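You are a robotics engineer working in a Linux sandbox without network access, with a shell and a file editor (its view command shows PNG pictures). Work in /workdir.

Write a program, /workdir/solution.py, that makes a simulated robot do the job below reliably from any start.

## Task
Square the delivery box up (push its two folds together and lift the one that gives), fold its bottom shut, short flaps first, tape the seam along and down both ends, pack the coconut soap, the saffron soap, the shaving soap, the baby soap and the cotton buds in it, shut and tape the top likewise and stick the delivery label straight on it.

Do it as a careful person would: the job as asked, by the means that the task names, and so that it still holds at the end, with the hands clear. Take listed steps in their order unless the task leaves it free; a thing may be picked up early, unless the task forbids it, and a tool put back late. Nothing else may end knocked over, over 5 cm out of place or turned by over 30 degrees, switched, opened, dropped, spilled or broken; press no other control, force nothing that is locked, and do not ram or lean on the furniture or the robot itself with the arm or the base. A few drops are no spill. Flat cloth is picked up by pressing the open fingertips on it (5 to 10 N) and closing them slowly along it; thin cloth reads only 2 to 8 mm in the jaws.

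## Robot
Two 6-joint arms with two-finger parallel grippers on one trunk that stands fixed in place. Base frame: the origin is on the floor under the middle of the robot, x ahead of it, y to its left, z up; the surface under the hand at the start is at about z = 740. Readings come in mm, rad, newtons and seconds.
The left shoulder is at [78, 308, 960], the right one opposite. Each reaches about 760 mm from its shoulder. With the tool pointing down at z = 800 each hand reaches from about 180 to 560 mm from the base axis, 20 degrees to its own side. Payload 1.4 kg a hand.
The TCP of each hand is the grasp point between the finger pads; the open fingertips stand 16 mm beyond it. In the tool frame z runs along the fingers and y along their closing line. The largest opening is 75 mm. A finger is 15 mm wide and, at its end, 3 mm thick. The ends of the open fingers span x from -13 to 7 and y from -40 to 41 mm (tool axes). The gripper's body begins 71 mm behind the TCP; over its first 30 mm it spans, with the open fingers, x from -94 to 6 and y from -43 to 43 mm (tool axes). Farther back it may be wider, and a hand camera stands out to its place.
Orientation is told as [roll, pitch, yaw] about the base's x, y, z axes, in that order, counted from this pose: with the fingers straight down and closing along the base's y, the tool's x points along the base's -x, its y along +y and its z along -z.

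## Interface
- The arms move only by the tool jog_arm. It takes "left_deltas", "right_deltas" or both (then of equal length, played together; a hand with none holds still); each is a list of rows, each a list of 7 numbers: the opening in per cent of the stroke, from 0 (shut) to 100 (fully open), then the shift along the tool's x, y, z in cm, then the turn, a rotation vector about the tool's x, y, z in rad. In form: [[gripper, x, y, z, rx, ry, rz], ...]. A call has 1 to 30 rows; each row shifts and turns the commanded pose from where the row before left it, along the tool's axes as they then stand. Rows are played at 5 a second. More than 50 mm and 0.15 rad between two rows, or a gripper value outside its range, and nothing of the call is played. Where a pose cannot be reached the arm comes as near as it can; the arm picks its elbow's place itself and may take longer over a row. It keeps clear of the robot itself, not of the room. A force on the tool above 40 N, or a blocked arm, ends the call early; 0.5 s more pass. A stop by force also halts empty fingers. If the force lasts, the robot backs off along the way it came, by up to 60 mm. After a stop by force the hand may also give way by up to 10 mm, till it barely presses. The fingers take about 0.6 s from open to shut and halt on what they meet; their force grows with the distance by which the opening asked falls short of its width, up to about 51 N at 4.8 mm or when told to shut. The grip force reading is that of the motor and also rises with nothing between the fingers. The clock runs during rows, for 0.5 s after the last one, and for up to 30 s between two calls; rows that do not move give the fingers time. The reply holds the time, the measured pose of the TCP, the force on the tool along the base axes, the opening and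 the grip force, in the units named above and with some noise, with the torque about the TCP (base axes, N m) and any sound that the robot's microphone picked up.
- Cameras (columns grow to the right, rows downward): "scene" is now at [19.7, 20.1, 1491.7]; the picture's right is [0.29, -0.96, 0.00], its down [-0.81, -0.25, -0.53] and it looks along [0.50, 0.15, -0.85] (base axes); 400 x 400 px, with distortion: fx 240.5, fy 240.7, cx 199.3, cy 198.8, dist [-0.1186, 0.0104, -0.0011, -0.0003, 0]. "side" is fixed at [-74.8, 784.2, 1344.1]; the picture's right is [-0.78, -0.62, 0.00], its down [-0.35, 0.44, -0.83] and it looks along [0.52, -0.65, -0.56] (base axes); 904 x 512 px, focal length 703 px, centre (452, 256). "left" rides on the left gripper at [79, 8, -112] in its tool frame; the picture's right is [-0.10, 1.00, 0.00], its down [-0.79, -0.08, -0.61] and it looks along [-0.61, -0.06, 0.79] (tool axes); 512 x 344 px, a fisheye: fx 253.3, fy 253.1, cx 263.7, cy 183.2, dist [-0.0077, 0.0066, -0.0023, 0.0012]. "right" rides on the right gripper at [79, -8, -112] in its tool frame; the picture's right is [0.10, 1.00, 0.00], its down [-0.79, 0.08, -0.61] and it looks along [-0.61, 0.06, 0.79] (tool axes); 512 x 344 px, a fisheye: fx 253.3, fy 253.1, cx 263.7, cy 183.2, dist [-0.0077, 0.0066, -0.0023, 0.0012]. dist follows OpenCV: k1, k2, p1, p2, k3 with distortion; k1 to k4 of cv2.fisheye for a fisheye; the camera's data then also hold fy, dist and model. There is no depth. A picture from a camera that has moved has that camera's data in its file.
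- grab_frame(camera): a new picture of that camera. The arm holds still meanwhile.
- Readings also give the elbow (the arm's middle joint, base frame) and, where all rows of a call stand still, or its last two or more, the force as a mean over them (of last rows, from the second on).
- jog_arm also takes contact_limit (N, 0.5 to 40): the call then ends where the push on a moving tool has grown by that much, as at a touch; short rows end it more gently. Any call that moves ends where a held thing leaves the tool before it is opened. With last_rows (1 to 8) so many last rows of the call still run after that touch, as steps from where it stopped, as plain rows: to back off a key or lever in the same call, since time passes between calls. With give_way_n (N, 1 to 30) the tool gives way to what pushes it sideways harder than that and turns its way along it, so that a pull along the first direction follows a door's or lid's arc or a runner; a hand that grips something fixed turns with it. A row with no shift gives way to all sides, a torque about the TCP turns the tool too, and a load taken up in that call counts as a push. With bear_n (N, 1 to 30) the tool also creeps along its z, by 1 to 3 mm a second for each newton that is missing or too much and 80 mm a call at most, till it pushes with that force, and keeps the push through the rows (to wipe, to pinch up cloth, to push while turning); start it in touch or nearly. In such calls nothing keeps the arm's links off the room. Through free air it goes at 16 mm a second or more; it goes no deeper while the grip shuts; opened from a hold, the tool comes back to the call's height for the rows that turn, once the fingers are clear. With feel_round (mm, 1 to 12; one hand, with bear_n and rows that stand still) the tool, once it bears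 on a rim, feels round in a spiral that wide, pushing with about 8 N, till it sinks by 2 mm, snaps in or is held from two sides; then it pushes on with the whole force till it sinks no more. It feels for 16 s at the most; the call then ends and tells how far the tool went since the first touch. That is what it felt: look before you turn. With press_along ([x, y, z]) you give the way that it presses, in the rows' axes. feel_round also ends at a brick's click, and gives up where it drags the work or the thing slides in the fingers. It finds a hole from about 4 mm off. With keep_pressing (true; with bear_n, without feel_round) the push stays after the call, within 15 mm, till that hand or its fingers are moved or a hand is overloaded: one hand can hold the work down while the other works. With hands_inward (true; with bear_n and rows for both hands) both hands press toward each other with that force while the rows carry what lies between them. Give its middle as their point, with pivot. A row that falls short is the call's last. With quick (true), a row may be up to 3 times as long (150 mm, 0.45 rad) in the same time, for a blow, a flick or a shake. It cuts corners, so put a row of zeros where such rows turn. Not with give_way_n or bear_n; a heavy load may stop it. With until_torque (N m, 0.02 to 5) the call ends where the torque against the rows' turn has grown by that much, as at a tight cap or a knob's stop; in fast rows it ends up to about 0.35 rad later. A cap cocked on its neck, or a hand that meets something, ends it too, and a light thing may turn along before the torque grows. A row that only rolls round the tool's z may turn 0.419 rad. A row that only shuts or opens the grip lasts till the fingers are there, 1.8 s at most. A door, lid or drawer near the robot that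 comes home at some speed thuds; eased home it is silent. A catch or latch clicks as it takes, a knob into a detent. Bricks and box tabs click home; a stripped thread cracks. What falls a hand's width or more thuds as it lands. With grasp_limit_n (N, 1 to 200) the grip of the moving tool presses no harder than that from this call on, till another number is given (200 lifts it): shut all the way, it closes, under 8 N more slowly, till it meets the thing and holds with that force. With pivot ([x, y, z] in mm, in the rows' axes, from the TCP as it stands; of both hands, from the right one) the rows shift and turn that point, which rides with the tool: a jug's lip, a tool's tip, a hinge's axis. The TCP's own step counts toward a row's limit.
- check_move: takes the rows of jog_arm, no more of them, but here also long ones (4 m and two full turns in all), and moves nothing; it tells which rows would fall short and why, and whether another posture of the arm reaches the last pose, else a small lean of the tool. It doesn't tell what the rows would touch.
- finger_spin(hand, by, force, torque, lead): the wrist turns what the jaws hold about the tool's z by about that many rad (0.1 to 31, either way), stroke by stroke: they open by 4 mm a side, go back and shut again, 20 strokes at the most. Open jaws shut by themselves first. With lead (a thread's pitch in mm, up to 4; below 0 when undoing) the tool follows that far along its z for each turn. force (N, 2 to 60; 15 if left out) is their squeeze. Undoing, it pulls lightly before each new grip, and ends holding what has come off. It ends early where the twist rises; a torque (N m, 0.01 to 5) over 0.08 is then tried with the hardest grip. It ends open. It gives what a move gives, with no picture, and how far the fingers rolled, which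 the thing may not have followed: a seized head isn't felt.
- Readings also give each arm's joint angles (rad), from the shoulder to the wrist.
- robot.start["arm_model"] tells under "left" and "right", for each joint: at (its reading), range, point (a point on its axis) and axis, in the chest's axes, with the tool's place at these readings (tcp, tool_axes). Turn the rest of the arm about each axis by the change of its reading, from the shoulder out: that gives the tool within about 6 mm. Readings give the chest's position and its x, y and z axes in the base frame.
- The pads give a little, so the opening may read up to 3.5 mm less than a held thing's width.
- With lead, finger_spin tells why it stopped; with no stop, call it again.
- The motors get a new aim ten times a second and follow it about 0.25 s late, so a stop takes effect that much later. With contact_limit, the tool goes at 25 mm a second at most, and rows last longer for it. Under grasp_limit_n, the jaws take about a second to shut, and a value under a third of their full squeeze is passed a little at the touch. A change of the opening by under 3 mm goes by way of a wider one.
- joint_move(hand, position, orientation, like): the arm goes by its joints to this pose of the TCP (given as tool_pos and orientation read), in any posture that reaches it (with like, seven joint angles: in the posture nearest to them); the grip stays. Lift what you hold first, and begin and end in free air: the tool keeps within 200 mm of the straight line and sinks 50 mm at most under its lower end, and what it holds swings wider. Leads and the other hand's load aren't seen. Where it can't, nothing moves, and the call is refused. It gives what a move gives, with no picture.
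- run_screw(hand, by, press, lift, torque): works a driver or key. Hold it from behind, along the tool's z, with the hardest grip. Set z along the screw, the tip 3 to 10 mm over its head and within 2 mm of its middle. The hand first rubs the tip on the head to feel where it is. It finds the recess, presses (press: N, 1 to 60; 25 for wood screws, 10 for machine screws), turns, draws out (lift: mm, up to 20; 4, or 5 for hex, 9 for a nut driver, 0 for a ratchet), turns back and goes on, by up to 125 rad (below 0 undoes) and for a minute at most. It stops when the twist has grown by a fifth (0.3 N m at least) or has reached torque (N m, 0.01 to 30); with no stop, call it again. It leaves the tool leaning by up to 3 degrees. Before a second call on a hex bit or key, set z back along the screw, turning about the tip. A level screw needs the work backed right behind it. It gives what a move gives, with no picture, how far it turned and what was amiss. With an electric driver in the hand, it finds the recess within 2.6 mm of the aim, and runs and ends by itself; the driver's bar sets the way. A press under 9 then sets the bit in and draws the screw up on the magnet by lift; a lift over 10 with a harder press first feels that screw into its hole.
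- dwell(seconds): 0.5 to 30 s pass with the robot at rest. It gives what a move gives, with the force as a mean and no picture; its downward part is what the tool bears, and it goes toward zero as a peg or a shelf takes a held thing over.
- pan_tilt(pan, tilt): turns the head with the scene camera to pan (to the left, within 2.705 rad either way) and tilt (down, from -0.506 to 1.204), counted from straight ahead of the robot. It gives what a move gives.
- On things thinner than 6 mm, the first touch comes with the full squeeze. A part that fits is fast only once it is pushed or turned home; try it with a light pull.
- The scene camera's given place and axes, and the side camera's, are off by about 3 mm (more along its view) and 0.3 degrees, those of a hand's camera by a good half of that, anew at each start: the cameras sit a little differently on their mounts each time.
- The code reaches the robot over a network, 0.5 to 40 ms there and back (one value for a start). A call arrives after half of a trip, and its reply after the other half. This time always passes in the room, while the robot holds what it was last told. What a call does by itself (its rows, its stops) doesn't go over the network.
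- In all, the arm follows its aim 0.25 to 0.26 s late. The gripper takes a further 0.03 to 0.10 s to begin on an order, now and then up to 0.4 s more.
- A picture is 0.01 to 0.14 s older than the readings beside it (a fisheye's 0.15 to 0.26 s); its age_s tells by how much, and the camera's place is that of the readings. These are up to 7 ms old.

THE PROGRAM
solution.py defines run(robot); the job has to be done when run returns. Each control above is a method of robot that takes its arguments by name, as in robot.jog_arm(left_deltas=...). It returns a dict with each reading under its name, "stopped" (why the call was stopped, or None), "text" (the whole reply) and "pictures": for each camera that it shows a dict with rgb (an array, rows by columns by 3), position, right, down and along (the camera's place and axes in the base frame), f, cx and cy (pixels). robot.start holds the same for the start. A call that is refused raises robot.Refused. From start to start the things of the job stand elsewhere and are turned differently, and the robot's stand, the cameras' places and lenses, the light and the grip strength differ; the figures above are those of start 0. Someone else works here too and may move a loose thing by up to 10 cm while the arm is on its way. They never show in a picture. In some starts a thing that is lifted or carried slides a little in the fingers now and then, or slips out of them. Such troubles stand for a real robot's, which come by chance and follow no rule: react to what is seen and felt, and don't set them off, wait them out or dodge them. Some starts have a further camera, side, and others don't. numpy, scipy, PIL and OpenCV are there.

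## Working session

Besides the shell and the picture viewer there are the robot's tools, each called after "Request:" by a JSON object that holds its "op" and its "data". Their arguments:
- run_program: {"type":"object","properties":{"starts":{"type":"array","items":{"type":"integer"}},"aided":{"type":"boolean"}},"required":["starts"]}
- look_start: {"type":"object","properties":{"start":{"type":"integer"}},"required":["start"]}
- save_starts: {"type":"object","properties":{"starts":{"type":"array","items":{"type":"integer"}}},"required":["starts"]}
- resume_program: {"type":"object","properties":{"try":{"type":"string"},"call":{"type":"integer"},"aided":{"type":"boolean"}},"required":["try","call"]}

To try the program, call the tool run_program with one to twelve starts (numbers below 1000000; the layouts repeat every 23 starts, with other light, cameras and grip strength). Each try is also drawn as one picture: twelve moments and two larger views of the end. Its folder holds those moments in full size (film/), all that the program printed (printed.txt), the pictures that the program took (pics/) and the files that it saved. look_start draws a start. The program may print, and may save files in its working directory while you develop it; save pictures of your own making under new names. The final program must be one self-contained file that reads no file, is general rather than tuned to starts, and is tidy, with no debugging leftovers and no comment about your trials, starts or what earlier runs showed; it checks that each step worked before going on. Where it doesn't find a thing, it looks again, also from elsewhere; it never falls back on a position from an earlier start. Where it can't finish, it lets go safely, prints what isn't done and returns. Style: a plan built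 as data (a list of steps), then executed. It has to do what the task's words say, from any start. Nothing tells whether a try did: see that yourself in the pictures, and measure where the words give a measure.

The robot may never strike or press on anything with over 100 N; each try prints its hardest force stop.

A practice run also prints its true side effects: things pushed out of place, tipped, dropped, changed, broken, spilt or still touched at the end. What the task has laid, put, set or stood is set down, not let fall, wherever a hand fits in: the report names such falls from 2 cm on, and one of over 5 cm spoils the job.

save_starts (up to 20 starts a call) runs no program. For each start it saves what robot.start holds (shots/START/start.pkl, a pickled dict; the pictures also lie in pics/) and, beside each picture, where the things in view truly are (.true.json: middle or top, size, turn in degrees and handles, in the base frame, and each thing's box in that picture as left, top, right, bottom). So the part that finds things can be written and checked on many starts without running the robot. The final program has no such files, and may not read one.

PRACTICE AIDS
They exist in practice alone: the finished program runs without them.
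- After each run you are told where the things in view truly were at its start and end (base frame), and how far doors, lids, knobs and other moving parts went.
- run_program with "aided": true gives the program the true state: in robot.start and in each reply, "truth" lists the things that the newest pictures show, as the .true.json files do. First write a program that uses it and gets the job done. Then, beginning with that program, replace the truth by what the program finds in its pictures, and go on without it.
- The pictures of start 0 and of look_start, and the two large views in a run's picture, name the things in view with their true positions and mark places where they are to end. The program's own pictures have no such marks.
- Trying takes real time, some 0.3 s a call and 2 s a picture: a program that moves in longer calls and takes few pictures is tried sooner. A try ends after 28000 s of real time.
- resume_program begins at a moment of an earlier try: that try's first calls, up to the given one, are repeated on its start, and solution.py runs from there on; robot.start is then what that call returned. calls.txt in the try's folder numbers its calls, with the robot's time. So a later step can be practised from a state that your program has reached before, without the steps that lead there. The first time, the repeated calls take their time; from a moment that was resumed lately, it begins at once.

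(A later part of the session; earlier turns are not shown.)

```bash
cd /workdir && cat src/j_tape.py
```

```text
from i_goods import *

# ----------------------------------------------------------------------------------------------
# Taping
# ----------------------------------------------------------------------------------------------

GUN_GRASP = GUN_LYING @ pose((-48, -17.5, -5), tool_axes(-Z, -Y))
GUN_WEIGHT, GUN_CENTRE, GUN_SAG = 3.9, vec(33, 3, 27), vec(0, 0, 5.5)
ROLLER, ROLLER_RADIUS = vec(141, -50, 29), 12.5
END, LID = LENGTH / 2 + CARD, HALF_HEIGHT["front"] + CARD / 2
FAR, TOP_FACE, NEAR = X, Z, -X
WALL_HIGH, WALL_LOW, WALL_RIPS = 45.0, 5.0, 3
SWUNG_BACK = (30, 0, 60)
# Pressed on the near wall, the soft wrist lets the gun swerve to the left.
AGAINST_SWERVE = shifted(turn_about(NEAR * END, Z, -2 * DEG), -2 * Y)
SEAM_SPOTS = np.linspace(95, -94, 12)
TAPE_PER_RIP, ROLLER_PRESS, FLAP_PRESS = 17.0, 5.5, 14.0
FLANK = vec(7, 0, -8)


def rolling(F, grasp, face, place, press=0.0, out=0.0):
    """The aim that has the gun's roller on a face of the box, at a height on a wall or an x on the top."""
    spot = vec(place, 0, LID) if face is TOP_FACE else face * END + Z * place
    pitch = np.interp(out, (20, 60), (39, 82)) if face is NEAR else np.interp(place, (20, 85 if face is FAR else END), (86, 72))
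    gun = F @ pose(spot + GUN_SAG + face * (ROLLER_RADIUS + out), rot(Y, pitch * DEG) @ rot(X, SQUARE)) @ pose(-ROLLER)
    return Aim(gun @ grasp, -press * F[:3, :3] @ face, apply(inv(grasp), ROLLER))


def leaning(place, grasp, lean, loose):
    """The tool's pose when it leans about the handle, by `loose` against the gun and by the rest with it."""
    edge = vec(0, -math.copysign(63, lean), 0)
    return place @ turn_about(edge, X, lean - loose) @ grasp @ pose(R=rot(X, loose))


def moved(place, values):
    return shifted(place, (*values[:2], 0)) @ pose(R=rot(Z, values[2] * DEG))


def round_the_gun(job):
    """What stands about whenever the gun is taken: by then the box is ready for taping."""
    flaps = {(wall, end): 50 * DEG * (end == BOTTOM) * (1 + 0.7 * (wall in WALLS[1::2])) for wall, end in FLAPS}
    return job.blocks(["table", "gun", "box", *job.packed]) + Box(job.stations["taping"], SQUARE, flaps).blocks


def gun_lean(job, place, grasp=GUN_GRASP, most=None, blocks=None):
    """The ease of taking the gun square there, and how far the hand leans about the handle for it."""
    def score(lean):
        T = leaning(place, grasp, lean, lean)
        poses = [T, T @ pose((0, 0, -45)), job.above("right", T, 85), leaning(place, grasp, lean, 0)]
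        return min(6, job.ease("right", poses, blocks, 48, touched=FIXED["table"])) - 2 * abs(lean), lean

    blocks = blocks or round_the_gun(job)
    return max(score(lean * DEG) for lean in range(-20, (most or job.steepest_lean) + 1, 2))


def resting_place(job):
    """The gun's own place or, where the hand would lean too far there, the nearest free one where it need not."""
    def score(values, floor):
        T, lean, cost = moved(job.gun_home, values), values[3] * DEG, np.linalg.norm(values * (1, 1, 4, 0)) / 25 + values[3] / 10
        points, midway = apply(T, body), apply(moved(job.gun_home, values / 2), body)
        room = min(8, block_distance(blocks, points).min() - 12, block_distance(goods + blocks[:1], points).min() - 35,
                   job.spare(points).min() + 15, block_distance(blocks, midway).min())
        poses = [leaning(T, GUN_GRASP, lean, loose) @ pose((0, 0, back)) for loose in (lean, 0) for back in (0, -45, -85)]
        return min(room, job.ease("right", poses, blocks, 48, None, floor + cost, FIXED["table"])) - cost

    if gun_lean(job, job.gun_home)[0] > 0:
        return job.gun_home
    blocks, body = round_the_gun(job) + job.box.blocks, lattice(KINDS["gun"].solid, 30)
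    goods = [part for name in GOODS if name in job.places for part in job.things[name]]
    ease, values = best_choice(score, (-170, -90, -25, 10), (0, 120, 25, job.steepest_lean - 3), [(-60, 0, 0, 22)], 600)
    job.note("rest", ease, values)
    return moved(job.gun_home, values)


def slide_gun(job, goal, slack):
    """Takes the handle across its corners, the hand leaning far, and slides the gun to about `slack` from the goal."""
    def grasp(values):
        along, lean, pitch = values[:3]
        return shifted(GUN_GRASP, (along, 0, 5)) @ pose(R=rot(X, lean * DEG) @ rot(Y, pitch * DEG)) @ pose((0, -4, -6))

    def score(values, floor):
        poses = [place @ grasp(values) for place in (job.places["gun"], moved(goal, values[3:]))]
        poses += [blend(*poses, 0.5)] + [job.above("right", T, back) for T in poses for back in (40, 85)]
        ease = job.ease("right", poses, job.blocks(["gun", "table"]), 56, None, floor, FIXED["table"])
        cost = np.abs(values) @ (0.02, 0.05, 0.05, 0.05, 0.05, 0.2) + max(0, np.hypot(*values[3:5]) - slack) / 2
        return min(10, ease, 3 * ease) - cost

    def choose():
        ease, values = best_choice(score, (-85, 36, -35, -50, -30, -slack / 2), (0, 64, 35, 50, 30, slack / 2),
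                                   [(0, 48, 0, 0, 0, 0), (-80, 55, 0, 0, 0, 0)], 800)
        job.note("slide", ease, values)
        return "right", grasp(values), 56, moved(goal, values[3:])

    arm, place = job.arms["right"], reach_for_gun(job, choose)[1]
    job.grip(right=0)
    if arm.gap < 18:
        raise Trouble("the fingers missed the tape gun's handle")
    start, end = arm.aim.pose, place @ inv(job.places.pop("gun")) @ arm.aim.pose
    for share in [*np.linspace(0, 1, int(apart(start, end)[0] / 15) + 2)[1:], 1]:
        job.feel(most=GENTLE, right=shifted(blend(start, end, share), 2 * Z))
    job.follow(right=arm.tool())
    leave_gun(job, place, 56)


def draw_gun_near(job):
    """Slides the gun to its resting place if it cannot be taken square where it lies."""
    for _ in range(3):
        if "gun" not in job.places:
            look_anew(job, "gun")
        ease = gun_lean(job, job.places["gun"])[0]
        goal = job.places["gun"] if ease > 0 else resting_place(job)
        if gun_lean(job, goal)[0] < ease + 3:
            return
        slide_gun(job, goal, 0)


def reach_for_gun(job, choose):
    """The gun's own place is where it lies when the fingers first come round it."""
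    untouched = job.places.get("gun") is job.gun_home and not job.gun_used
    choice = reach_for(job, "gun", choose)
    job.gun_home, job.gun_used = job.places["gun"] if untouched else job.gun_home, True
    return choice


def leave_gun(job, place, gap):
    job.grip(right=gap)
    job.put("gun", place)
    job.follow(right=[job.above("right", job.arms["right"].aim.pose, back) for back in (40, 85)])
    job.grip(right=STROKE)
    still_there(job, "right", "gun")
    if "gun" not in job.places:
        look_anew(job, "gun")


def take_gun(job):
    """Grips the gun's handle; the gun comes round square to the jaws as they shut."""
    def choose():
        ease, lean = gun_lean(job, job.places["gun"])
        job.note("gun lean", ease, lean / DEG)
        if ease < -7:
            raise Trouble("the tape gun lies out of reach")
        return "right", GUN_GRASP @ pose(R=rot(X, lean)), 48

    if "right" in job.held:
        return
    draw_gun_near(job)
    arm = job.arms["right"]
    reach_for_gun(job, choose)
    job.grip(right=0)
    job.note("gun gap", arm.gap)
    if not 18 < arm.gap < 27:
        job.steepest_lean = max(22, job.steepest_lean - 2)
        raise Trouble("the tape gun's handle does not sit square in the fingers")
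    hold(job, "right", "gun", GUN_GRASP, GUN_WEIGHT, GUN_CENTRE)
    job.follow(right=[job.above("right", arm.aim.pose, rise, Z) for rise in (15, 100)])


def lay_gun_down(job):
    """Stands the gun on its edge, and lets it roll flat between the loosening jaws."""
    if "right" not in job.held:
        return
    arm, grasp = job.arms["right"], job.held["right"][1]
    balls, arm.carried = arm.carried, None
    place = resting_place(job)
    lean = gun_lean(job, place, grasp, 40)[1]
    arm.carried = balls
    on_edge = leaning(place, grasp, lean, 0)
    job.travel(right=job.above("right", on_edge, 90, Z))
    job.arrive(right=shifted(on_edge, 3 * Z))
    arm.carry()
    job.follow(right=on_edge)
    del job.held["right"]
    for loose in np.linspace(0, lean, int(abs(lean) / (14 * DEG)) + 1)[1:]:
        job.open_to(right=22 * math.cos(loose) + 26 * abs(math.sin(loose)))
        job.follow(4, right=leaning(place, grasp, lean, loose))
    leave_gun(job, place, 48)


def put_gun_back(job):
    lay_gun_down(job)
    for _ in range(4):
        if "gun" not in job.places:
            look_anew(job, "gun")
        if max(vec(*apart(job.places["gun"], job.gun_home)) / (36, 20 * DEG)) < 1:
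            return
        if gun_lean(job, job.gun_home)[0] > 0:
            take_gun(job)
            lay_gun_down(job)
        else:
            slide_gun(job, job.gun_home, 22)
    raise Trouble("the tape gun is not back in its place")


def backing(F, values, out=0.0, force=0.0):
    """The aim that has the shut fingertips high on the near wall; values are the hand's yaw, lean and roll."""
    R = aimed(*values * DEG)
    reach = ((FINGER_BALLS[:2, :3] - TIP) @ R[0] + FINGER_BALLS[:2, 3]).max()
    return tip_at(apply(F, (-END - reach - out, 0, 35)), F[:3, :3] @ R, force * F[:3, 0])


def holding_flaps(F, values, out=0.0, force=0.0):
    """The aim that has a fingertip on each long flap; values are the place along the seam, the yaw and the lean."""
    spot = (values[0], 0, LID + 2.4 * out + 7 * math.sin(values[2] * DEG))
    return tip_at(apply(F, spot), F[:3, :3] @ aimed(*values[1:] * DEG), -force * Z)


def hooking(F, values, out=0.0, force=0.0):
    """The aim that has the shut fingers' flank on the far edge; values are the hand's pitch, tilt and roll."""
    R = F[:3, :3] @ rot(Y, -values[0] * DEG)
    T = pose(apply(F, (END - 2.6, 0, LID - 2.4)) + out * R[:, 0], R @ rot(X, -values[1] * DEG) @ aimed(0, 0, values[2] * DEG))
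    return Aim(T @ pose(-FLANK), -R[:, 0] * force / math.cos(values[0] * DEG), FLANK)


def plan_helper(job, F, gun_aims, family, low, high, gap, force):
    """The best of a family of aims for the left hand, which keep clear of the right arm with the gun."""
    blocks, beside = job.blocks(["box"]), job.arms["right"].swept([aim.pose for aim in gun_aims])
    box = job.box.changed(flaps={(wall, job.box.upper_end): SQUARE for wall in WALLS if family is holding_flaps})

    def score(values, floor):
        aims = [family(F, values, 0, force), family(F, values, 25)]
        return min(job.ease("left", aims, blocks, gap, beside, floor), 36 + 2 * job.ease("left", aims[:1], box.blocks, gap))

    ease, values = best_choice(score, low, high, tries=200, enough=25)
    job.note("helper", ease, values)
    if ease < 0:
        raise Trouble("the left hand has no room to steady the box")
    job.open_to(left=gap)
    return lambda *arguments: family(F, values, *arguments)


def roll_along(job, F, grasp, face, start, end, steady=None):
    """Rolls the tape on in short steps and lifts the roller; returns how many of the rips due were not heard."""
    def step(place, press, out=0.0):
        job.feel(right=rolling(F, grasp, face, place, press, out), **({"left": steady(0, press)} if steady else {}))
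        return (apply(inv(F) @ arm.tool() @ inv(grasp), ROLLER) - GUN_SAG)[0 if face is TOP_FACE else 2]

    arm, way = job.arms["right"], np.sign(end - start)
    job.heard, due = "", 1 + round(abs(end - start) / TAPE_PER_RIP)
    for _ in range(3):
        if abs(step(start, 0, 4) - start) < 2:
            break
    step(start, 2)
    for place in [*np.linspace(start, end, int(abs(end - start) / 6) + 2), end + way, end + 3 * way]:
        reached = step(place, ROLLER_PRESS + job.failures)
        job.note("|", f"{reached:.0f}:{job.rips()}")
        if job.rips() >= due and (end - reached) * way < 10:
            step(reached, ROLLER_PRESS)
            break
    off = [shifted(arm.aim.pose, out * F[:3, :3] @ face) for out in (0, 60 if face is TOP_FACE else 16)]
    job.follow(8, right=off, **({"left": [steady(0), steady(25)]} if steady else {}))
    return max(0, due - job.rips())


def leave_the_seam(job):
    """Draws the left hand back to where it sees the seam and is out of the gun's way."""
    F = job.box.frame()
    job.stand_back("left", clear_of=[rolling(F, GUN_GRASP, TOP_FACE, x, 0, out).pose for x in (END, 0, -END) for out in (0, 60)])


def ready_to_tape(job):
    """Takes the gun if need be; returns the box's frame, the usual grasp shifted to where the roller is, and the views."""
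    for _ in range(3):
        under_way = "right" in job.held and not job.failures
        take_gun(job)
        F, arm = job.box.frame(), job.arms["right"]
        if apart(arm.aim.pose, rolling(F, GUN_GRASP, TOP_FACE, 0).pose)[1] > 50 * DEG:
            job.travel(right=rolling(F, GUN_GRASP, TOP_FACE, 60, 0, 70))
        if not under_way:
            leave_the_seam(job)
        views = job.look("scene", *SIDE)
        job.see_box(views[:2], rigid=True)
        grasp = see_hold(job, "right", views)
        if apart(grasp, GUN_GRASP)[1] < 9 * DEG:
            return job.box.frame(), shifted(GUN_GRASP, ROLLER - apply(GUN_GRASP @ inv(grasp), ROLLER)), views[:2]
        put_gun_back(job)
    raise Trouble("the tape gun does not stay straight in the fingers")


def tape_votes(job, views):
    """For each spot of the seam, how clearly it shows tape, which is warmer than the card beside it, or else glares."""
    gun = placed(job.arms["right"].tool() @ inv(job.held["right"][1]), KINDS["gun"].solid)
    points = apply(job.box.frame(), [[(x, y, LID) for y in (-42, -11, 11, 42)] for x in SEAM_SPOTS])
    votes = np.zeros(len(SEAM_SPOTS))
    for view in views:
        pixels, behind = view.project(points), view.covered([(T, half + 10) for T, half in gun])
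        shown = view.usable(pixels) & (sample(behind.astype(np.float32), pixels) < 0.5)
        tints = sample(cv2.blur(view.tints, (3, 3)), pixels)
        if shown[:, ::3].any():
            warmth, _, lightness = np.moveaxis(tints - np.median(tints[:, ::3][shown[:, ::3]], 0), -1, 0)
            votes += (np.tanh((np.maximum(np.abs(warmth), lightness) - 0.07) / 0.05) * shown)[:, 1:3].sum(1)
    job.note("tape", votes)
    return votes


def tape_end(job, face):
    """Rolls over an end of the box again while not all of the tape's rips have been heard there."""
    missed = []
    while len(missed) < 3 and 0 not in missed:
        F, grasp, _ = ready_to_tape(job)
        skew = wrap(heading(job.box.parts["right"][0][:3, 0]) - heading(F[:3, 0]), SQUARE)
        one_pass = up_the_far_end if face is FAR else down_the_near_end
        missed.append(one_pass(job, turn_about(apply(F, face * END), Z, skew) @ F, grasp))
        job.note("|", "missed", missed[-1])
    if min(missed) > 1:
        raise Trouble("too little tape came off on the box's end")


def up_the_far_end(job, F, grasp):
    """Lays the tape up the far wall, with the left fingertips behind the near wall."""
    gun_aims = [rolling(F, grasp, FAR, z) for z in (WALL_LOW, WALL_HIGH)]
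    steady = plan_helper(job, F, gun_aims, backing, (-70, 30, -90), (10, 75, 90), 0, ROLLER_PRESS)
    job.travel(right=rolling(F, grasp, FAR, WALL_HIGH, 0, 18), left=steady(25))
    job.arrive(right=rolling(F, grasp, FAR, WALL_LOW, 0, 9), left=steady(0))
    return roll_along(job, F, grasp, FAR, WALL_LOW, WALL_HIGH, steady)


def tape_flaps_shut(job):
    """Lays the tape on the seam's far part, while the left hand holds the flaps shut."""
    F, grasp, _ = ready_to_tape(job)
    gun_aims = [rolling(F, grasp, TOP_FACE, x) for x in (END, 20)]
    steady = plan_helper(job, F, gun_aims, holding_flaps, (-65, -30, 15), (-45, 0, 45), 56, FLAP_PRESS)
    job.travel(right=rolling(F, grasp, FAR, LID + 10, 0, 16), left=steady(25))
    for out, gap in ((16, 56), (12, 56), (8, 56), (5, 40), (2, 26)):
        job.open_to(left=gap)
        job.feel(left=steady(out), right=rolling(F, grasp, FAR, LID + 22 - out / 2, 0, 12))
    job.feel(left=steady(0, FLAP_PRESS + job.failures))
    job.note("flaps held", -job.arms["left"].shortfall(), job.arms["left"].push(), job.arms["left"].lag())
    job.feel(12, right=rolling(F, grasp, TOP_FACE, SEAM_SPOTS[0] + 3, 0, 9))
    missed = roll_along(job, F, grasp, TOP_FACE, SEAM_SPOTS[0], SEAM_SPOTS[4])
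    job.follow(left=[steady(0), steady(25)])
    if missed > 2:
        raise Trouble("too little tape came off on the flaps")
    job.put_box(job.box.changed(flaps={(wall, job.box.upper_end): SQUARE for wall in WALLS}))
    leave_the_seam(job)


def tape_seam(job):
    """Rolls the tape on wherever the seam does not show any, and again wherever it still shows bare."""
    for least in (0.3, -0.6, -0.6, -0.6):
        F, grasp, views = ready_to_tape(job)
        bare = SEAM_SPOTS[tape_votes(job, views) < least]
        if not len(bare):
            return
        start = min(bare[0] + 3, SEAM_SPOTS[0])
        job.travel(right=rolling(F, grasp, TOP_FACE, start, 0, 30))
        job.feel(right=rolling(F, grasp, TOP_FACE, start, 0, 14))
        roll_along(job, F, grasp, TOP_FACE, start, bare[-1])
    raise Trouble("the seam still shows bare")


def down_the_near_end(job, F, grasp):
    """Lays the tape down the near wall in one stroke, with the left fingers' flank on the far edge, and tears it off."""
    def gun(*stage, trim=Aim.trim):
        aim = rolling(F @ AGAINST_SWERVE, grasp, NEAR, *stage)
        return Aim(aim.pose, aim.push, aim.at, trim)

    press, end = ROLLER_PRESS + job.failures, WALL_LOW - 4
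    steady = plan_helper(job, F, [gun(WALL_HIGH), gun(end), gun(*SWUNG_BACK)], hooking, (15, -10, -30), (45, 45, 30), 0, press)
    job.travel(right=gun(*SWUNG_BACK), left=steady(25))
    job.arrive(right=gun(WALL_HIGH, 0, 7), left=steady(0))
    stroke = ((WALL_HIGH, 2), (WALL_HIGH, press), (end, press), (end, press), (end, 1), (WALL_LOW, 0, 18), SWUNG_BACK)
    job.heard = ""
    job.follow((5, 5, 5, 5, 5, 12, 30), right=[gun(*stage, trim=job.arms["right"].aim.trim) for stage in stroke],
               left=[steady(0, stage[1]) for stage in stroke[:-1]] + [steady(25)])
    leave_the_seam(job)
    job.follow(right=gun(105, *SWUNG_BACK[1:]))
    return max(0, WALL_RIPS - job.rips())
```

```bash
cd /workdir && cat src/d_rig.py
```

```text
from c_body import *

# ----------------------------------------------------------------------------------------------
# Moving the soft arms
# ----------------------------------------------------------------------------------------------

TIP = vec(0, 0, 16)
STROKE = 75.0
FULL_GRIP = 200
SOFTNESS = 1 / vec(90, 90, 90, 10, 10, 9)
UNREAD_FLEX = vec(0.11, 0.11, 0.11, 0.035, 0.035, 0.035)
FRICTION = vec(0.6, 0.6, 0.6, 0.06, 0.06, 0.06)
FIRM, GENTLE = vec(7, 7, 7, 2.2, 2.2, 2), vec(2.2, 2.2, 2.2, 0.9, 0.9, 0.7)
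MOST_LAG = vec(122, 0.48)
USUAL_SAG, SAFE_SAG = 41.0, 25.0
TALLEST = 185.0
FIXED = {
    "table": [block(np.eye(4), (0, -1500, 500), (1500, 1500, TABLE))],
    "trunk": [block(np.eye(4), (-75, -440, 790), (173, 440, 868)), block(np.eye(4), (-90, -50, 890), (15, 50, 1560))],
}


class Trouble(Exception):
    """A step did not go as it should."""


class Stopped(Trouble):
    """A move ended early."""


class Aim:
    """Where the tool is truly to be, and the force with which its point `at` is to push there."""

    trim = np.zeros(6)

    def __init__(self, T, push=(0, 0, 0), at=TIP, trim=trim):
        self.pose, self.push, self.at, self.trim = T, np.asarray(push, float), at, trim

    def toward(self, other, s):
        return Aim(blend(self.pose, other.pose, s), self.push + s * (other.push - self.push),
                   other.at if other.push.any() else self.at, self.trim + s * (other.trim - self.trim))


def tip_at(point, R, push=(0, 0, 0)):
    return Aim(pose(point, R) @ pose(-TIP), push)


def droop(posture):
    """How far the hand's own weight bends the wrist beyond what its motors read."""
    pitch = posture[1] + posture[2] + posture[3] - math.pi / 2
    sideways = math.sin(pitch) * math.sin(posture[4])
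    return vec(0, 0, 0, 0.42 * math.tanh(3 * math.cos(pitch)), -0.27 * math.tanh(3 * sideways), 0) * DEG


class Arm:
    """One arm: its errors, its load and what it was last told."""

    def __init__(self, hand, reply):
        self.hand = hand
        self.zeros, self.stand, self.camera_seat = np.zeros(6), np.eye(4), np.eye(4)
        self.weight, self.weight_at, self.carried = 0.0, np.zeros(3), None
        self.read(reply)
        self.command, self.opening, self.aim = self.reading, self.gap, Aim(self.reading)

    def read(self, reply):
        turn = Rotation.from_euler("xyz", reply[self.hand + "_orientation"]).as_matrix()
        self.reading = pose(reply[self.hand + "_tool_pos"], turn @ DOWN)
        self.gap = min(STROKE, max(0.0, reply[self.hand + "_finger_gap"]))
        self.angles = [float(angle) for angle in reply[self.hand + "_joint angles"]]

    def carry(self, weight=0.0, at=(0, 0, 0), balls=None):
        self.weight, self.weight_at, self.carried = weight, vec(*at), balls

    def body(self, postures, gap=None, bare=False):
        balls = hand_balls(max(self.gap, self.opening) if gap is None else gap, None if bare else self.carried)
        centres, radii = arm_balls(self.hand, postures, balls)
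        return apply(self.stand, centres), radii

    def swept(self, poses):
        centres, radii = self.body(np.array([self.posture_for(T)[0] for T in poses]))
        return centres.reshape(-1, 3), np.tile(radii, len(poses))

    def posture_for(self, T):
        posture, margin = inverse(self.hand, inv(self.stand) @ T)
        return posture - droop(posture), margin

    def pose_for(self, posture):
        return self.stand @ forward(self.hand, posture + droop(posture))

    def lag(self):
        return inverse(self.hand, self.command)[0] - inverse(self.hand, self.reading)[0]

    def posture(self):
        return inverse(self.hand, self.reading)[0] + self.zeros - UNREAD_FLEX * self.lag()

    def tool(self):
        return self.pose_for(self.posture())

    def tip(self):
        return apply(self.tool(), TIP)

    def shortfall(self):
        return apply(self.aim.pose, TIP) - self.tip()

    def levers(self, posture, at):
        """Joint torques for each newton along the base axes at a point of the tool."""
        T, points, axes, _ = chain(self.hand, posture)
        return np.cross(axes, apply(T, at) - points) / 1000

    def order(self, aim):
        """The command that brings the tool to the aim."""
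        posture, margin = self.posture_for(aim.pose)
        if margin < -0.03:
            raise Trouble(f"the {self.hand} hand cannot reach {aim.pose[:3, 3].round()}")
        torque = aim.trim.copy()
        if aim.push.any():
            torque += self.levers(posture, aim.at) @ aim.push
        if self.weight:
            torque += self.levers(posture, self.weight_at)[:, 2] * self.weight
        told = posture - self.zeros + SOFTNESS * (1 + UNREAD_FLEX) * torque
        return forward(self.hand, np.clip(told, COMMAND_LOW, COMMAND_HIGH))

    def ease_of_pushing(self, aim):
        """A push is told as a pose beyond the aim, which must not lie too far off, nor in the robot's trunk."""
        told = self.order(aim)
        centres, radii = arm_balls(self.hand, inverse(self.hand, told)[0], hand_balls(STROKE / 2))
        lag = vec(*apart(told, self.order(Aim(aim.pose)))) / (1 + UNREAD_FLEX.mean())
        return min(150 * (1 - (lag / MOST_LAG).max()), (block_distance(FIXED["trunk"], centres) - radii).min())

    def sag(self, T):
        """How far the load alone holds the tool under its command."""
        return apart(self.order(Aim(T)), self.order(Aim(T, -self.weight * Z, self.weight_at)))[0]

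    def torques(self):
        """What the joints bear beyond the load, from how far they give way."""
        return self.lag() / SOFTNESS - self.levers(self.posture(), self.weight_at)[:, 2] * self.weight

    def push(self, at=TIP, along=None):
        """The likeliest force with which the tool pushes, mainly along a direction where one is known."""
        spread = 900 * np.eye(3) if along is None else 900 * np.outer(along, along) + 0.5 * np.eye(3)
        levers = self.levers(self.posture(), at)
        return spread @ levers.T @ np.linalg.solve(levers @ spread @ levers.T + np.diag(FRICTION ** 2), self.torques())

    def trimmed(self, aim, most):
        """The aim, with the torques added that now hold the tool off its course."""
        trim, pressing = self.torques(), aim if aim.push.any() else self.aim
        if pressing.push.any():
            along = unit(pressing.push)
            trim = trim - self.levers(self.posture(), pressing.at) @ along * (self.push(pressing.at, along) @ along)
        return Aim(aim.pose, aim.push, aim.at, trim / max(1, np.abs(trim / most).max()))


COMMAND_LOW = np.maximum(JOINT_LOW + 0.004, vec(-9, -9, 0.3, -9, -9, -9))
COMMAND_HIGH = JOINT_HIGH - 0.004


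class Rig:
    """The robot, with moves that keep clear of the known things."""

    def __init__(self, robot):
        self.robot = robot
        self.arms = {hand: Arm(hand, robot.start) for hand in SIDE}
        self.things = dict(FIXED)
        self.ground, self.most_sag = None, USUAL_SAG
        self.random = np.random.default_rng(0)

    def call(self, control, **arguments):
        reply = getattr(self.robot, control)(**arguments)
        if "t" in reply:
            for arm in self.arms.values():
                arm.read(reply)
        return reply

    def wait(self, seconds):
        self.call("dwell", seconds=seconds)

    def play(self, tracks, **options):
        """Plays, for each hand, a list of (aim, command) pairs, one to a row."""
        count = max(len(track) for track in tracks.values())
        for first in range(0, count, 30):
            rows = {}
            for hand, track in tracks.items():
                arm, rows[hand + "_deltas"] = self.arms[hand], []
                for index in range(first, min(count, first + 30)):
                    arm.aim, command = track[min(index, len(track) - 1)]
                    change, arm.command = inv(arm.command) @ command, command
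                    row = np.r_[100 * arm.opening / STROKE, change[:3, 3] / 10, rotvec(change)]
                    rows[hand + "_deltas"].append(row.tolist())
            reply = self.call("jog_arm", **rows, **options)
            if reply["stopped"] or "out of reach" in reply["text"]:
                for hand in tracks:
                    self._stay(hand)
                raise Stopped(reply["stopped"] or "a hand could not go all the way")

    def _by_joints(self, hand, command):
        arm, turn = self.arms[hand], Rotation.from_matrix(command[:3, :3] @ DOWN).as_euler("xyz")
        self.call("joint_move", hand=hand, position=command[:3, 3].tolist(), orientation=turn.tolist(), like=arm.angles)
        arm.command = command

    def _stay(self, hand):
        """Tells the hand to stay where it is, so that the next rows start from a known pose."""
        arm = self.arms[hand]
        arm.command = arm.reading
        arm.aim = Aim(arm.tool())
        self.most_sag = SAFE_SAG if arm.weight else self.most_sag
        with contextlib.suppress(Trouble, self.robot.Refused):
            self._by_joints(hand, arm.order(arm.aim) if arm.weight else arm.reading)

    def _heave(self, hand, track):
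        """Takes an arm along its track by its joints: a jog would take the sag under its load for a block."""
        arm = self.arms[hand]
        for index, (aim, command) in enumerate(track, 1):
            if index == len(track) or max(vec(*apart(arm.command, command)) / (40, 0.25)) > 1:
                self._by_joints(hand, command)
                arm.aim = aim

    def follow(self, pace=10.0, turn=0.1, **ways):
        """Both hands go straight from aim to aim, in step with each other; the pace (mm a row) may differ by leg."""
        ways = {hand: [a if isinstance(a, Aim) else Aim(a) for a in (way if isinstance(way, list) else [way])]
                for hand, way in ways.items()}
        tracks = {hand: [(self.arms[hand].aim, self.arms[hand].command)] for hand in ways}
        for index, step in enumerate(np.broadcast_to(pace, max(len(way) for way in ways.values()))):
            legs = {hand: (tracks[hand][-1][0], way[min(index, len(way) - 1)]) for hand, way in ways.items()}
            rows = 1.0
            for hand, (start, end) in legs.items():
                far, wide = apart(start.pose, end.pose)
                told_far, told_wide = apart(tracks[hand][-1][1], self.arms[hand].order(end))
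                rows = max(rows, far / step, wide / turn, told_far / max(step, 15), told_wide / 0.12)
            rows = math.ceil(rows - 0.05)
            for row in range(1, rows + 1):
                self._add_row(tracks, {hand: start.toward(end, row / rows) for hand, (start, end) in legs.items()})
        heavy = [hand for hand, track in tracks.items() if self.arms[hand].sag(track[-1][0].pose) > self.most_sag]
        if not heavy or any(track[-1][0].push.any() for track in tracks.values()):
            return self.play({hand: track[1:] for hand, track in tracks.items()})
        for hand, track in tracks.items():
            self._heave(hand, track[1:]) if hand in heavy else self.play({hand: track[1:]})

    def feel(self, step=6.0, most=FIRM, **aims):
        """One short move that makes up for whatever held the hands back before it."""
        aims = {hand: aim if isinstance(aim, Aim) else Aim(aim) for hand, aim in aims.items()}
        self.follow(step, **{hand: self.arms[hand].trimmed(aim, most) for hand, aim in aims.items()})

    def arrive(self, step=8.0, within=1.2, **aims):
        """Goes straight to the aims, and makes up for the joints' friction till the fingertips are there."""
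        before = {hand: self.arms[hand].aim for hand in aims}
        self.follow(step, **aims)
        if any(np.linalg.norm(self.arms[hand].shortfall()) > 25 for hand in aims):
            self.follow(step, **before)
            raise Trouble("something holds a hand back")
        for _ in range(2):
            if any(np.linalg.norm(self.arms[hand].shortfall()) > within for hand in aims):
                self.feel(most=GENTLE, **aims)

    def _add_row(self, tracks, aims):
        orders = {hand: (tracks[hand][-1][1], self.arms[hand].order(aim)) for hand, aim in aims.items()}
        parts = int(max((vec(*apart(*pair)) / (48, 0.145)).max() for pair in orders.values())) + 1
        for hand, (before, after) in orders.items():
            tracks[hand] += [(aims[hand], blend(before, after, (part + 1) / parts)) for part in range(parts)]

    def open_to(self, **gaps):
        """Sets the openings that the fingers take on during the next move."""
        for hand, gap in gaps.items():
            self.arms[hand].opening = gap

    def grip(self, limit=FULL_GRIP, **gaps):
        self.open_to(**gaps)
        self.play({hand: [(self.arms[hand].aim, self.arms[hand].command)] for hand in gaps}, grasp_limit_n=limit)

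    def blocks(self, without=()):
        return [b for name, blocks in self.things.items() if name not in without for b in blocks]

    def clutter(self, points):
        """Distance to the things that are not the job's; till the bench is mapped, they may stand anywhere."""
        return self.ground.clutter(points) if self.ground else points[..., 2] - (TABLE + TALLEST)

    def other(self, hand):
        return self.arms["left" if hand == "right" else "right"]

    def room(self, hand, postures, blocks, beside=None, gap=None, touched=()):
        """Clearance of each ball in each posture; the fingers alone may meet the touched blocks."""
        centres, radii = self.arms[hand].body(postures, gap)
        room = np.minimum(block_distance(blocks, centres), self.clutter(centres))
        links = sum(len(balls) for balls in ARM_BALLS.values())
        room[:, :-links] = np.minimum(room[:, :-links], shoulder_distance(hand, centres[:, 4 - links], centres[:, :-links]))
        if touched:
            rest = slice(2 * len(FINGER_BALLS), None)
            room[:, rest] = np.minimum(room[:, rest], block_distance(touched, centres[:, rest]) + 10)
        if beside is not None:
            distances = cdist(centres.reshape(-1, 3), beside[0].reshape(-1, 3)) - beside[1]
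            room = np.minimum(room, distances.min(1).reshape(room.shape) - 10)
        return room - radii

    def ease(self, hand, poses, blocks, gap=None, beside=None, floor=-np.inf, touched=()):
        """How comfortably the poses are reached: the least of clearance (mm) and joint margin (0.01 rad)."""
        postures, worst = [], np.inf
        for T in poses:
            posture, margin = self.arms[hand].posture_for(T.pose if isinstance(T, Aim) else T)
            postures.append(posture)
            worst = min(worst, 100 * margin, 500 * margin - 4)
            if isinstance(T, Aim) and T.push.any() and margin > 0:
                worst = min(worst, self.arms[hand].ease_of_pushing(T))
            if worst <= floor:
                return worst
        return min(worst, self.room(hand, np.array(postures), blocks, beside, gap, touched).min())

    def route(self, hand, goal, beside, margin=18.0):
        """Postures that lead to the goal clear of everything."""
        arm, blocks = self.arms[hand], self.blocks()
        ends = np.array([arm.posture_for(arm.aim.pose)[0], goal])
        end_room, end_centres = self.room(hand, ends, blocks, beside), arm.body(ends)[0]

        def free(a, b):
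            postures = np.linspace(a, b, int(np.abs((b - a) * JOINT_SWEEP).sum() / 14) + 2)
            for some in (postures[2::5], postures):
                if len(some):
                    gone = np.linalg.norm(arm.body(some)[0][:, None] - end_centres, axis=-1)
                    needed = np.minimum(margin, (end_room - 3 + 0.12 * gone).min(1))
                    if wrist_radius(some).min() < 70 or (self.room(hand, some, blocks, beside) < needed).any():
                        return False
            return True

        path = self._search(*ends, free)
        if path is None:
            raise Trouble(f"no free way for the {hand} arm")
        for _ in range(25 if len(path) > 2 else 0):
            first, last = sorted(self.random.uniform(0, len(path) - 1, 2))
            a, b = (path[int(s)] + s % 1 * (path[int(s) + 1] - path[int(s)]) for s in (first, last))
            if int(first) < int(last) and free(a, b):
                path = path[:int(first) + 1] + [a, b] + path[int(last) + 1:]
        return path

    def _search(self, start, goal, free):
        """Grows a tree of postures from either end till the two join."""
        if free(start, goal):
            return [start, goal]
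        trees = [[[start]], [[goal]]]
        for attempt in range(1500):
            tree, facing = trees[attempt % 2], trees[1 - attempt % 2]
            spread = vec(0.4, 0.5, 0.5, 0.6, 0.5, 0.6) * self.random.uniform(0.2, 1 + attempt / 300)
            target = start + self.random.uniform() * (goal - start) + spread * self.random.normal(size=6)
            target = np.clip(target, COMMAND_LOW + 0.12, COMMAND_HIGH - 0.12)
            branch = min(tree, key=lambda path: np.linalg.norm((path[-1] - target) * JOINT_SWEEP))
            far = np.linalg.norm((branch[-1] - target) * JOINT_SWEEP)
            target = branch[-1] + (target - branch[-1]) * min(1, self.random.uniform(40, 250) / far)
            if free(branch[-1], target):
                tree.append(branch + [target])
                nearest = min(facing, key=lambda path: np.linalg.norm((path[-1] - target) * JOINT_SWEEP))
                if free(target, nearest[-1]):
                    return (tree[-1] + nearest[::-1])[::1 - 2 * (attempt % 2)]
        return None

    def travel(self, step=40.0, **goals):
        """Takes the hands to their goals through free air, both at once where their ways are apart."""
        standing = {hand: arm.posture() for hand, arm in self.arms.items()}
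        paths = {}
        for hand, goal in goals.items():
            arm, other = self.arms[hand], self.other(hand)
            posture, margin = arm.posture_for(goal.pose if isinstance(goal, Aim) else goal)
            if margin < -0.03:
                raise Trouble(f"the {hand} hand cannot reach its goal")
            paths[hand] = self._paced(arm, self.route(hand, posture, other.body(standing[other.hand])), step)
            standing[hand] = posture
        groups = [[hand] for hand in paths]
        if len(paths) == 2:
            rows = np.arange(max(len(path) for path in paths.values()))
            (a, ra), (b, rb) = (self.arms[h].body(p[np.minimum(rows, len(p) - 1)]) for h, p in paths.items())
            if min((cdist(p, q) - ra[:, None] - rb).min() for p, q in zip(a, b)) > 50:
                groups = [list(paths)]
        for group in groups:
            self.follow(48, 0.145, **{hand: [self.arms[hand].pose_for(q) for q in paths[hand]] for hand in group})

    @staticmethod
    def _paced(arm, path, step):
        """One posture for each row along the path, with a gentle start and end."""
        fine = np.vstack([np.linspace(a, b, 12, endpoint=False) for a, b in zip(path, path[1:])] + [path[-1]])
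        poses = [arm.pose_for(q) for q in fine]
        costs = [max(vec(*apart(a, b)) / (step, 0.12 * step / 40)) for a, b in zip(poses, poses[1:])]
        costs = np.r_[0, np.cumsum(np.maximum(costs, np.abs(np.diff(fine, axis=0)).max(1) / 0.2))]
        speeds = np.r_[0.5, np.ones(math.ceil(max(0, costs[-1] - 1.4))), 0.6, 0.3]
        marks = np.cumsum(speeds) / speeds.sum() * costs[-1]
        return np.column_stack([np.interp(marks, costs, joint) for joint in fine.T])


JOINT_SWEEP = vec(450, 450, 400, 250, 180, 100)


def best_choice(score, low, high, seeds=(), tries=400, enough=np.inf):
    """The values between low and high that score best: a random search that narrows round the leaders."""
    random, low, high = np.random.default_rng(0), vec(*low), vec(*high)
    leaders = []
    for attempt in range(tries):
        if attempt < len(seeds):
            values = np.clip(seeds[attempt], low, high)
        elif attempt < tries // 4:
            values = random.uniform(low, high)
        else:
            left = 1 - attempt / tries
            parent = leaders[int(random.uniform() * left * len(leaders))][1]
            spread = (high - low) * (0.03 + 0.25 * left) * random.uniform(0.2, 1)
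            values = np.clip(parent + spread * random.normal(size=len(low)) * (random.uniform(size=len(low)) < 0.6), low, high)
        floor = leaders[-1][0] if len(leaders) == 8 else -np.inf
        leaders = sorted(leaders + [(score(values, floor), values)], key=lambda leader: -leader[0])[:8]
        if leaders[0][0] >= enough:
            break
    return leaders[0]
```

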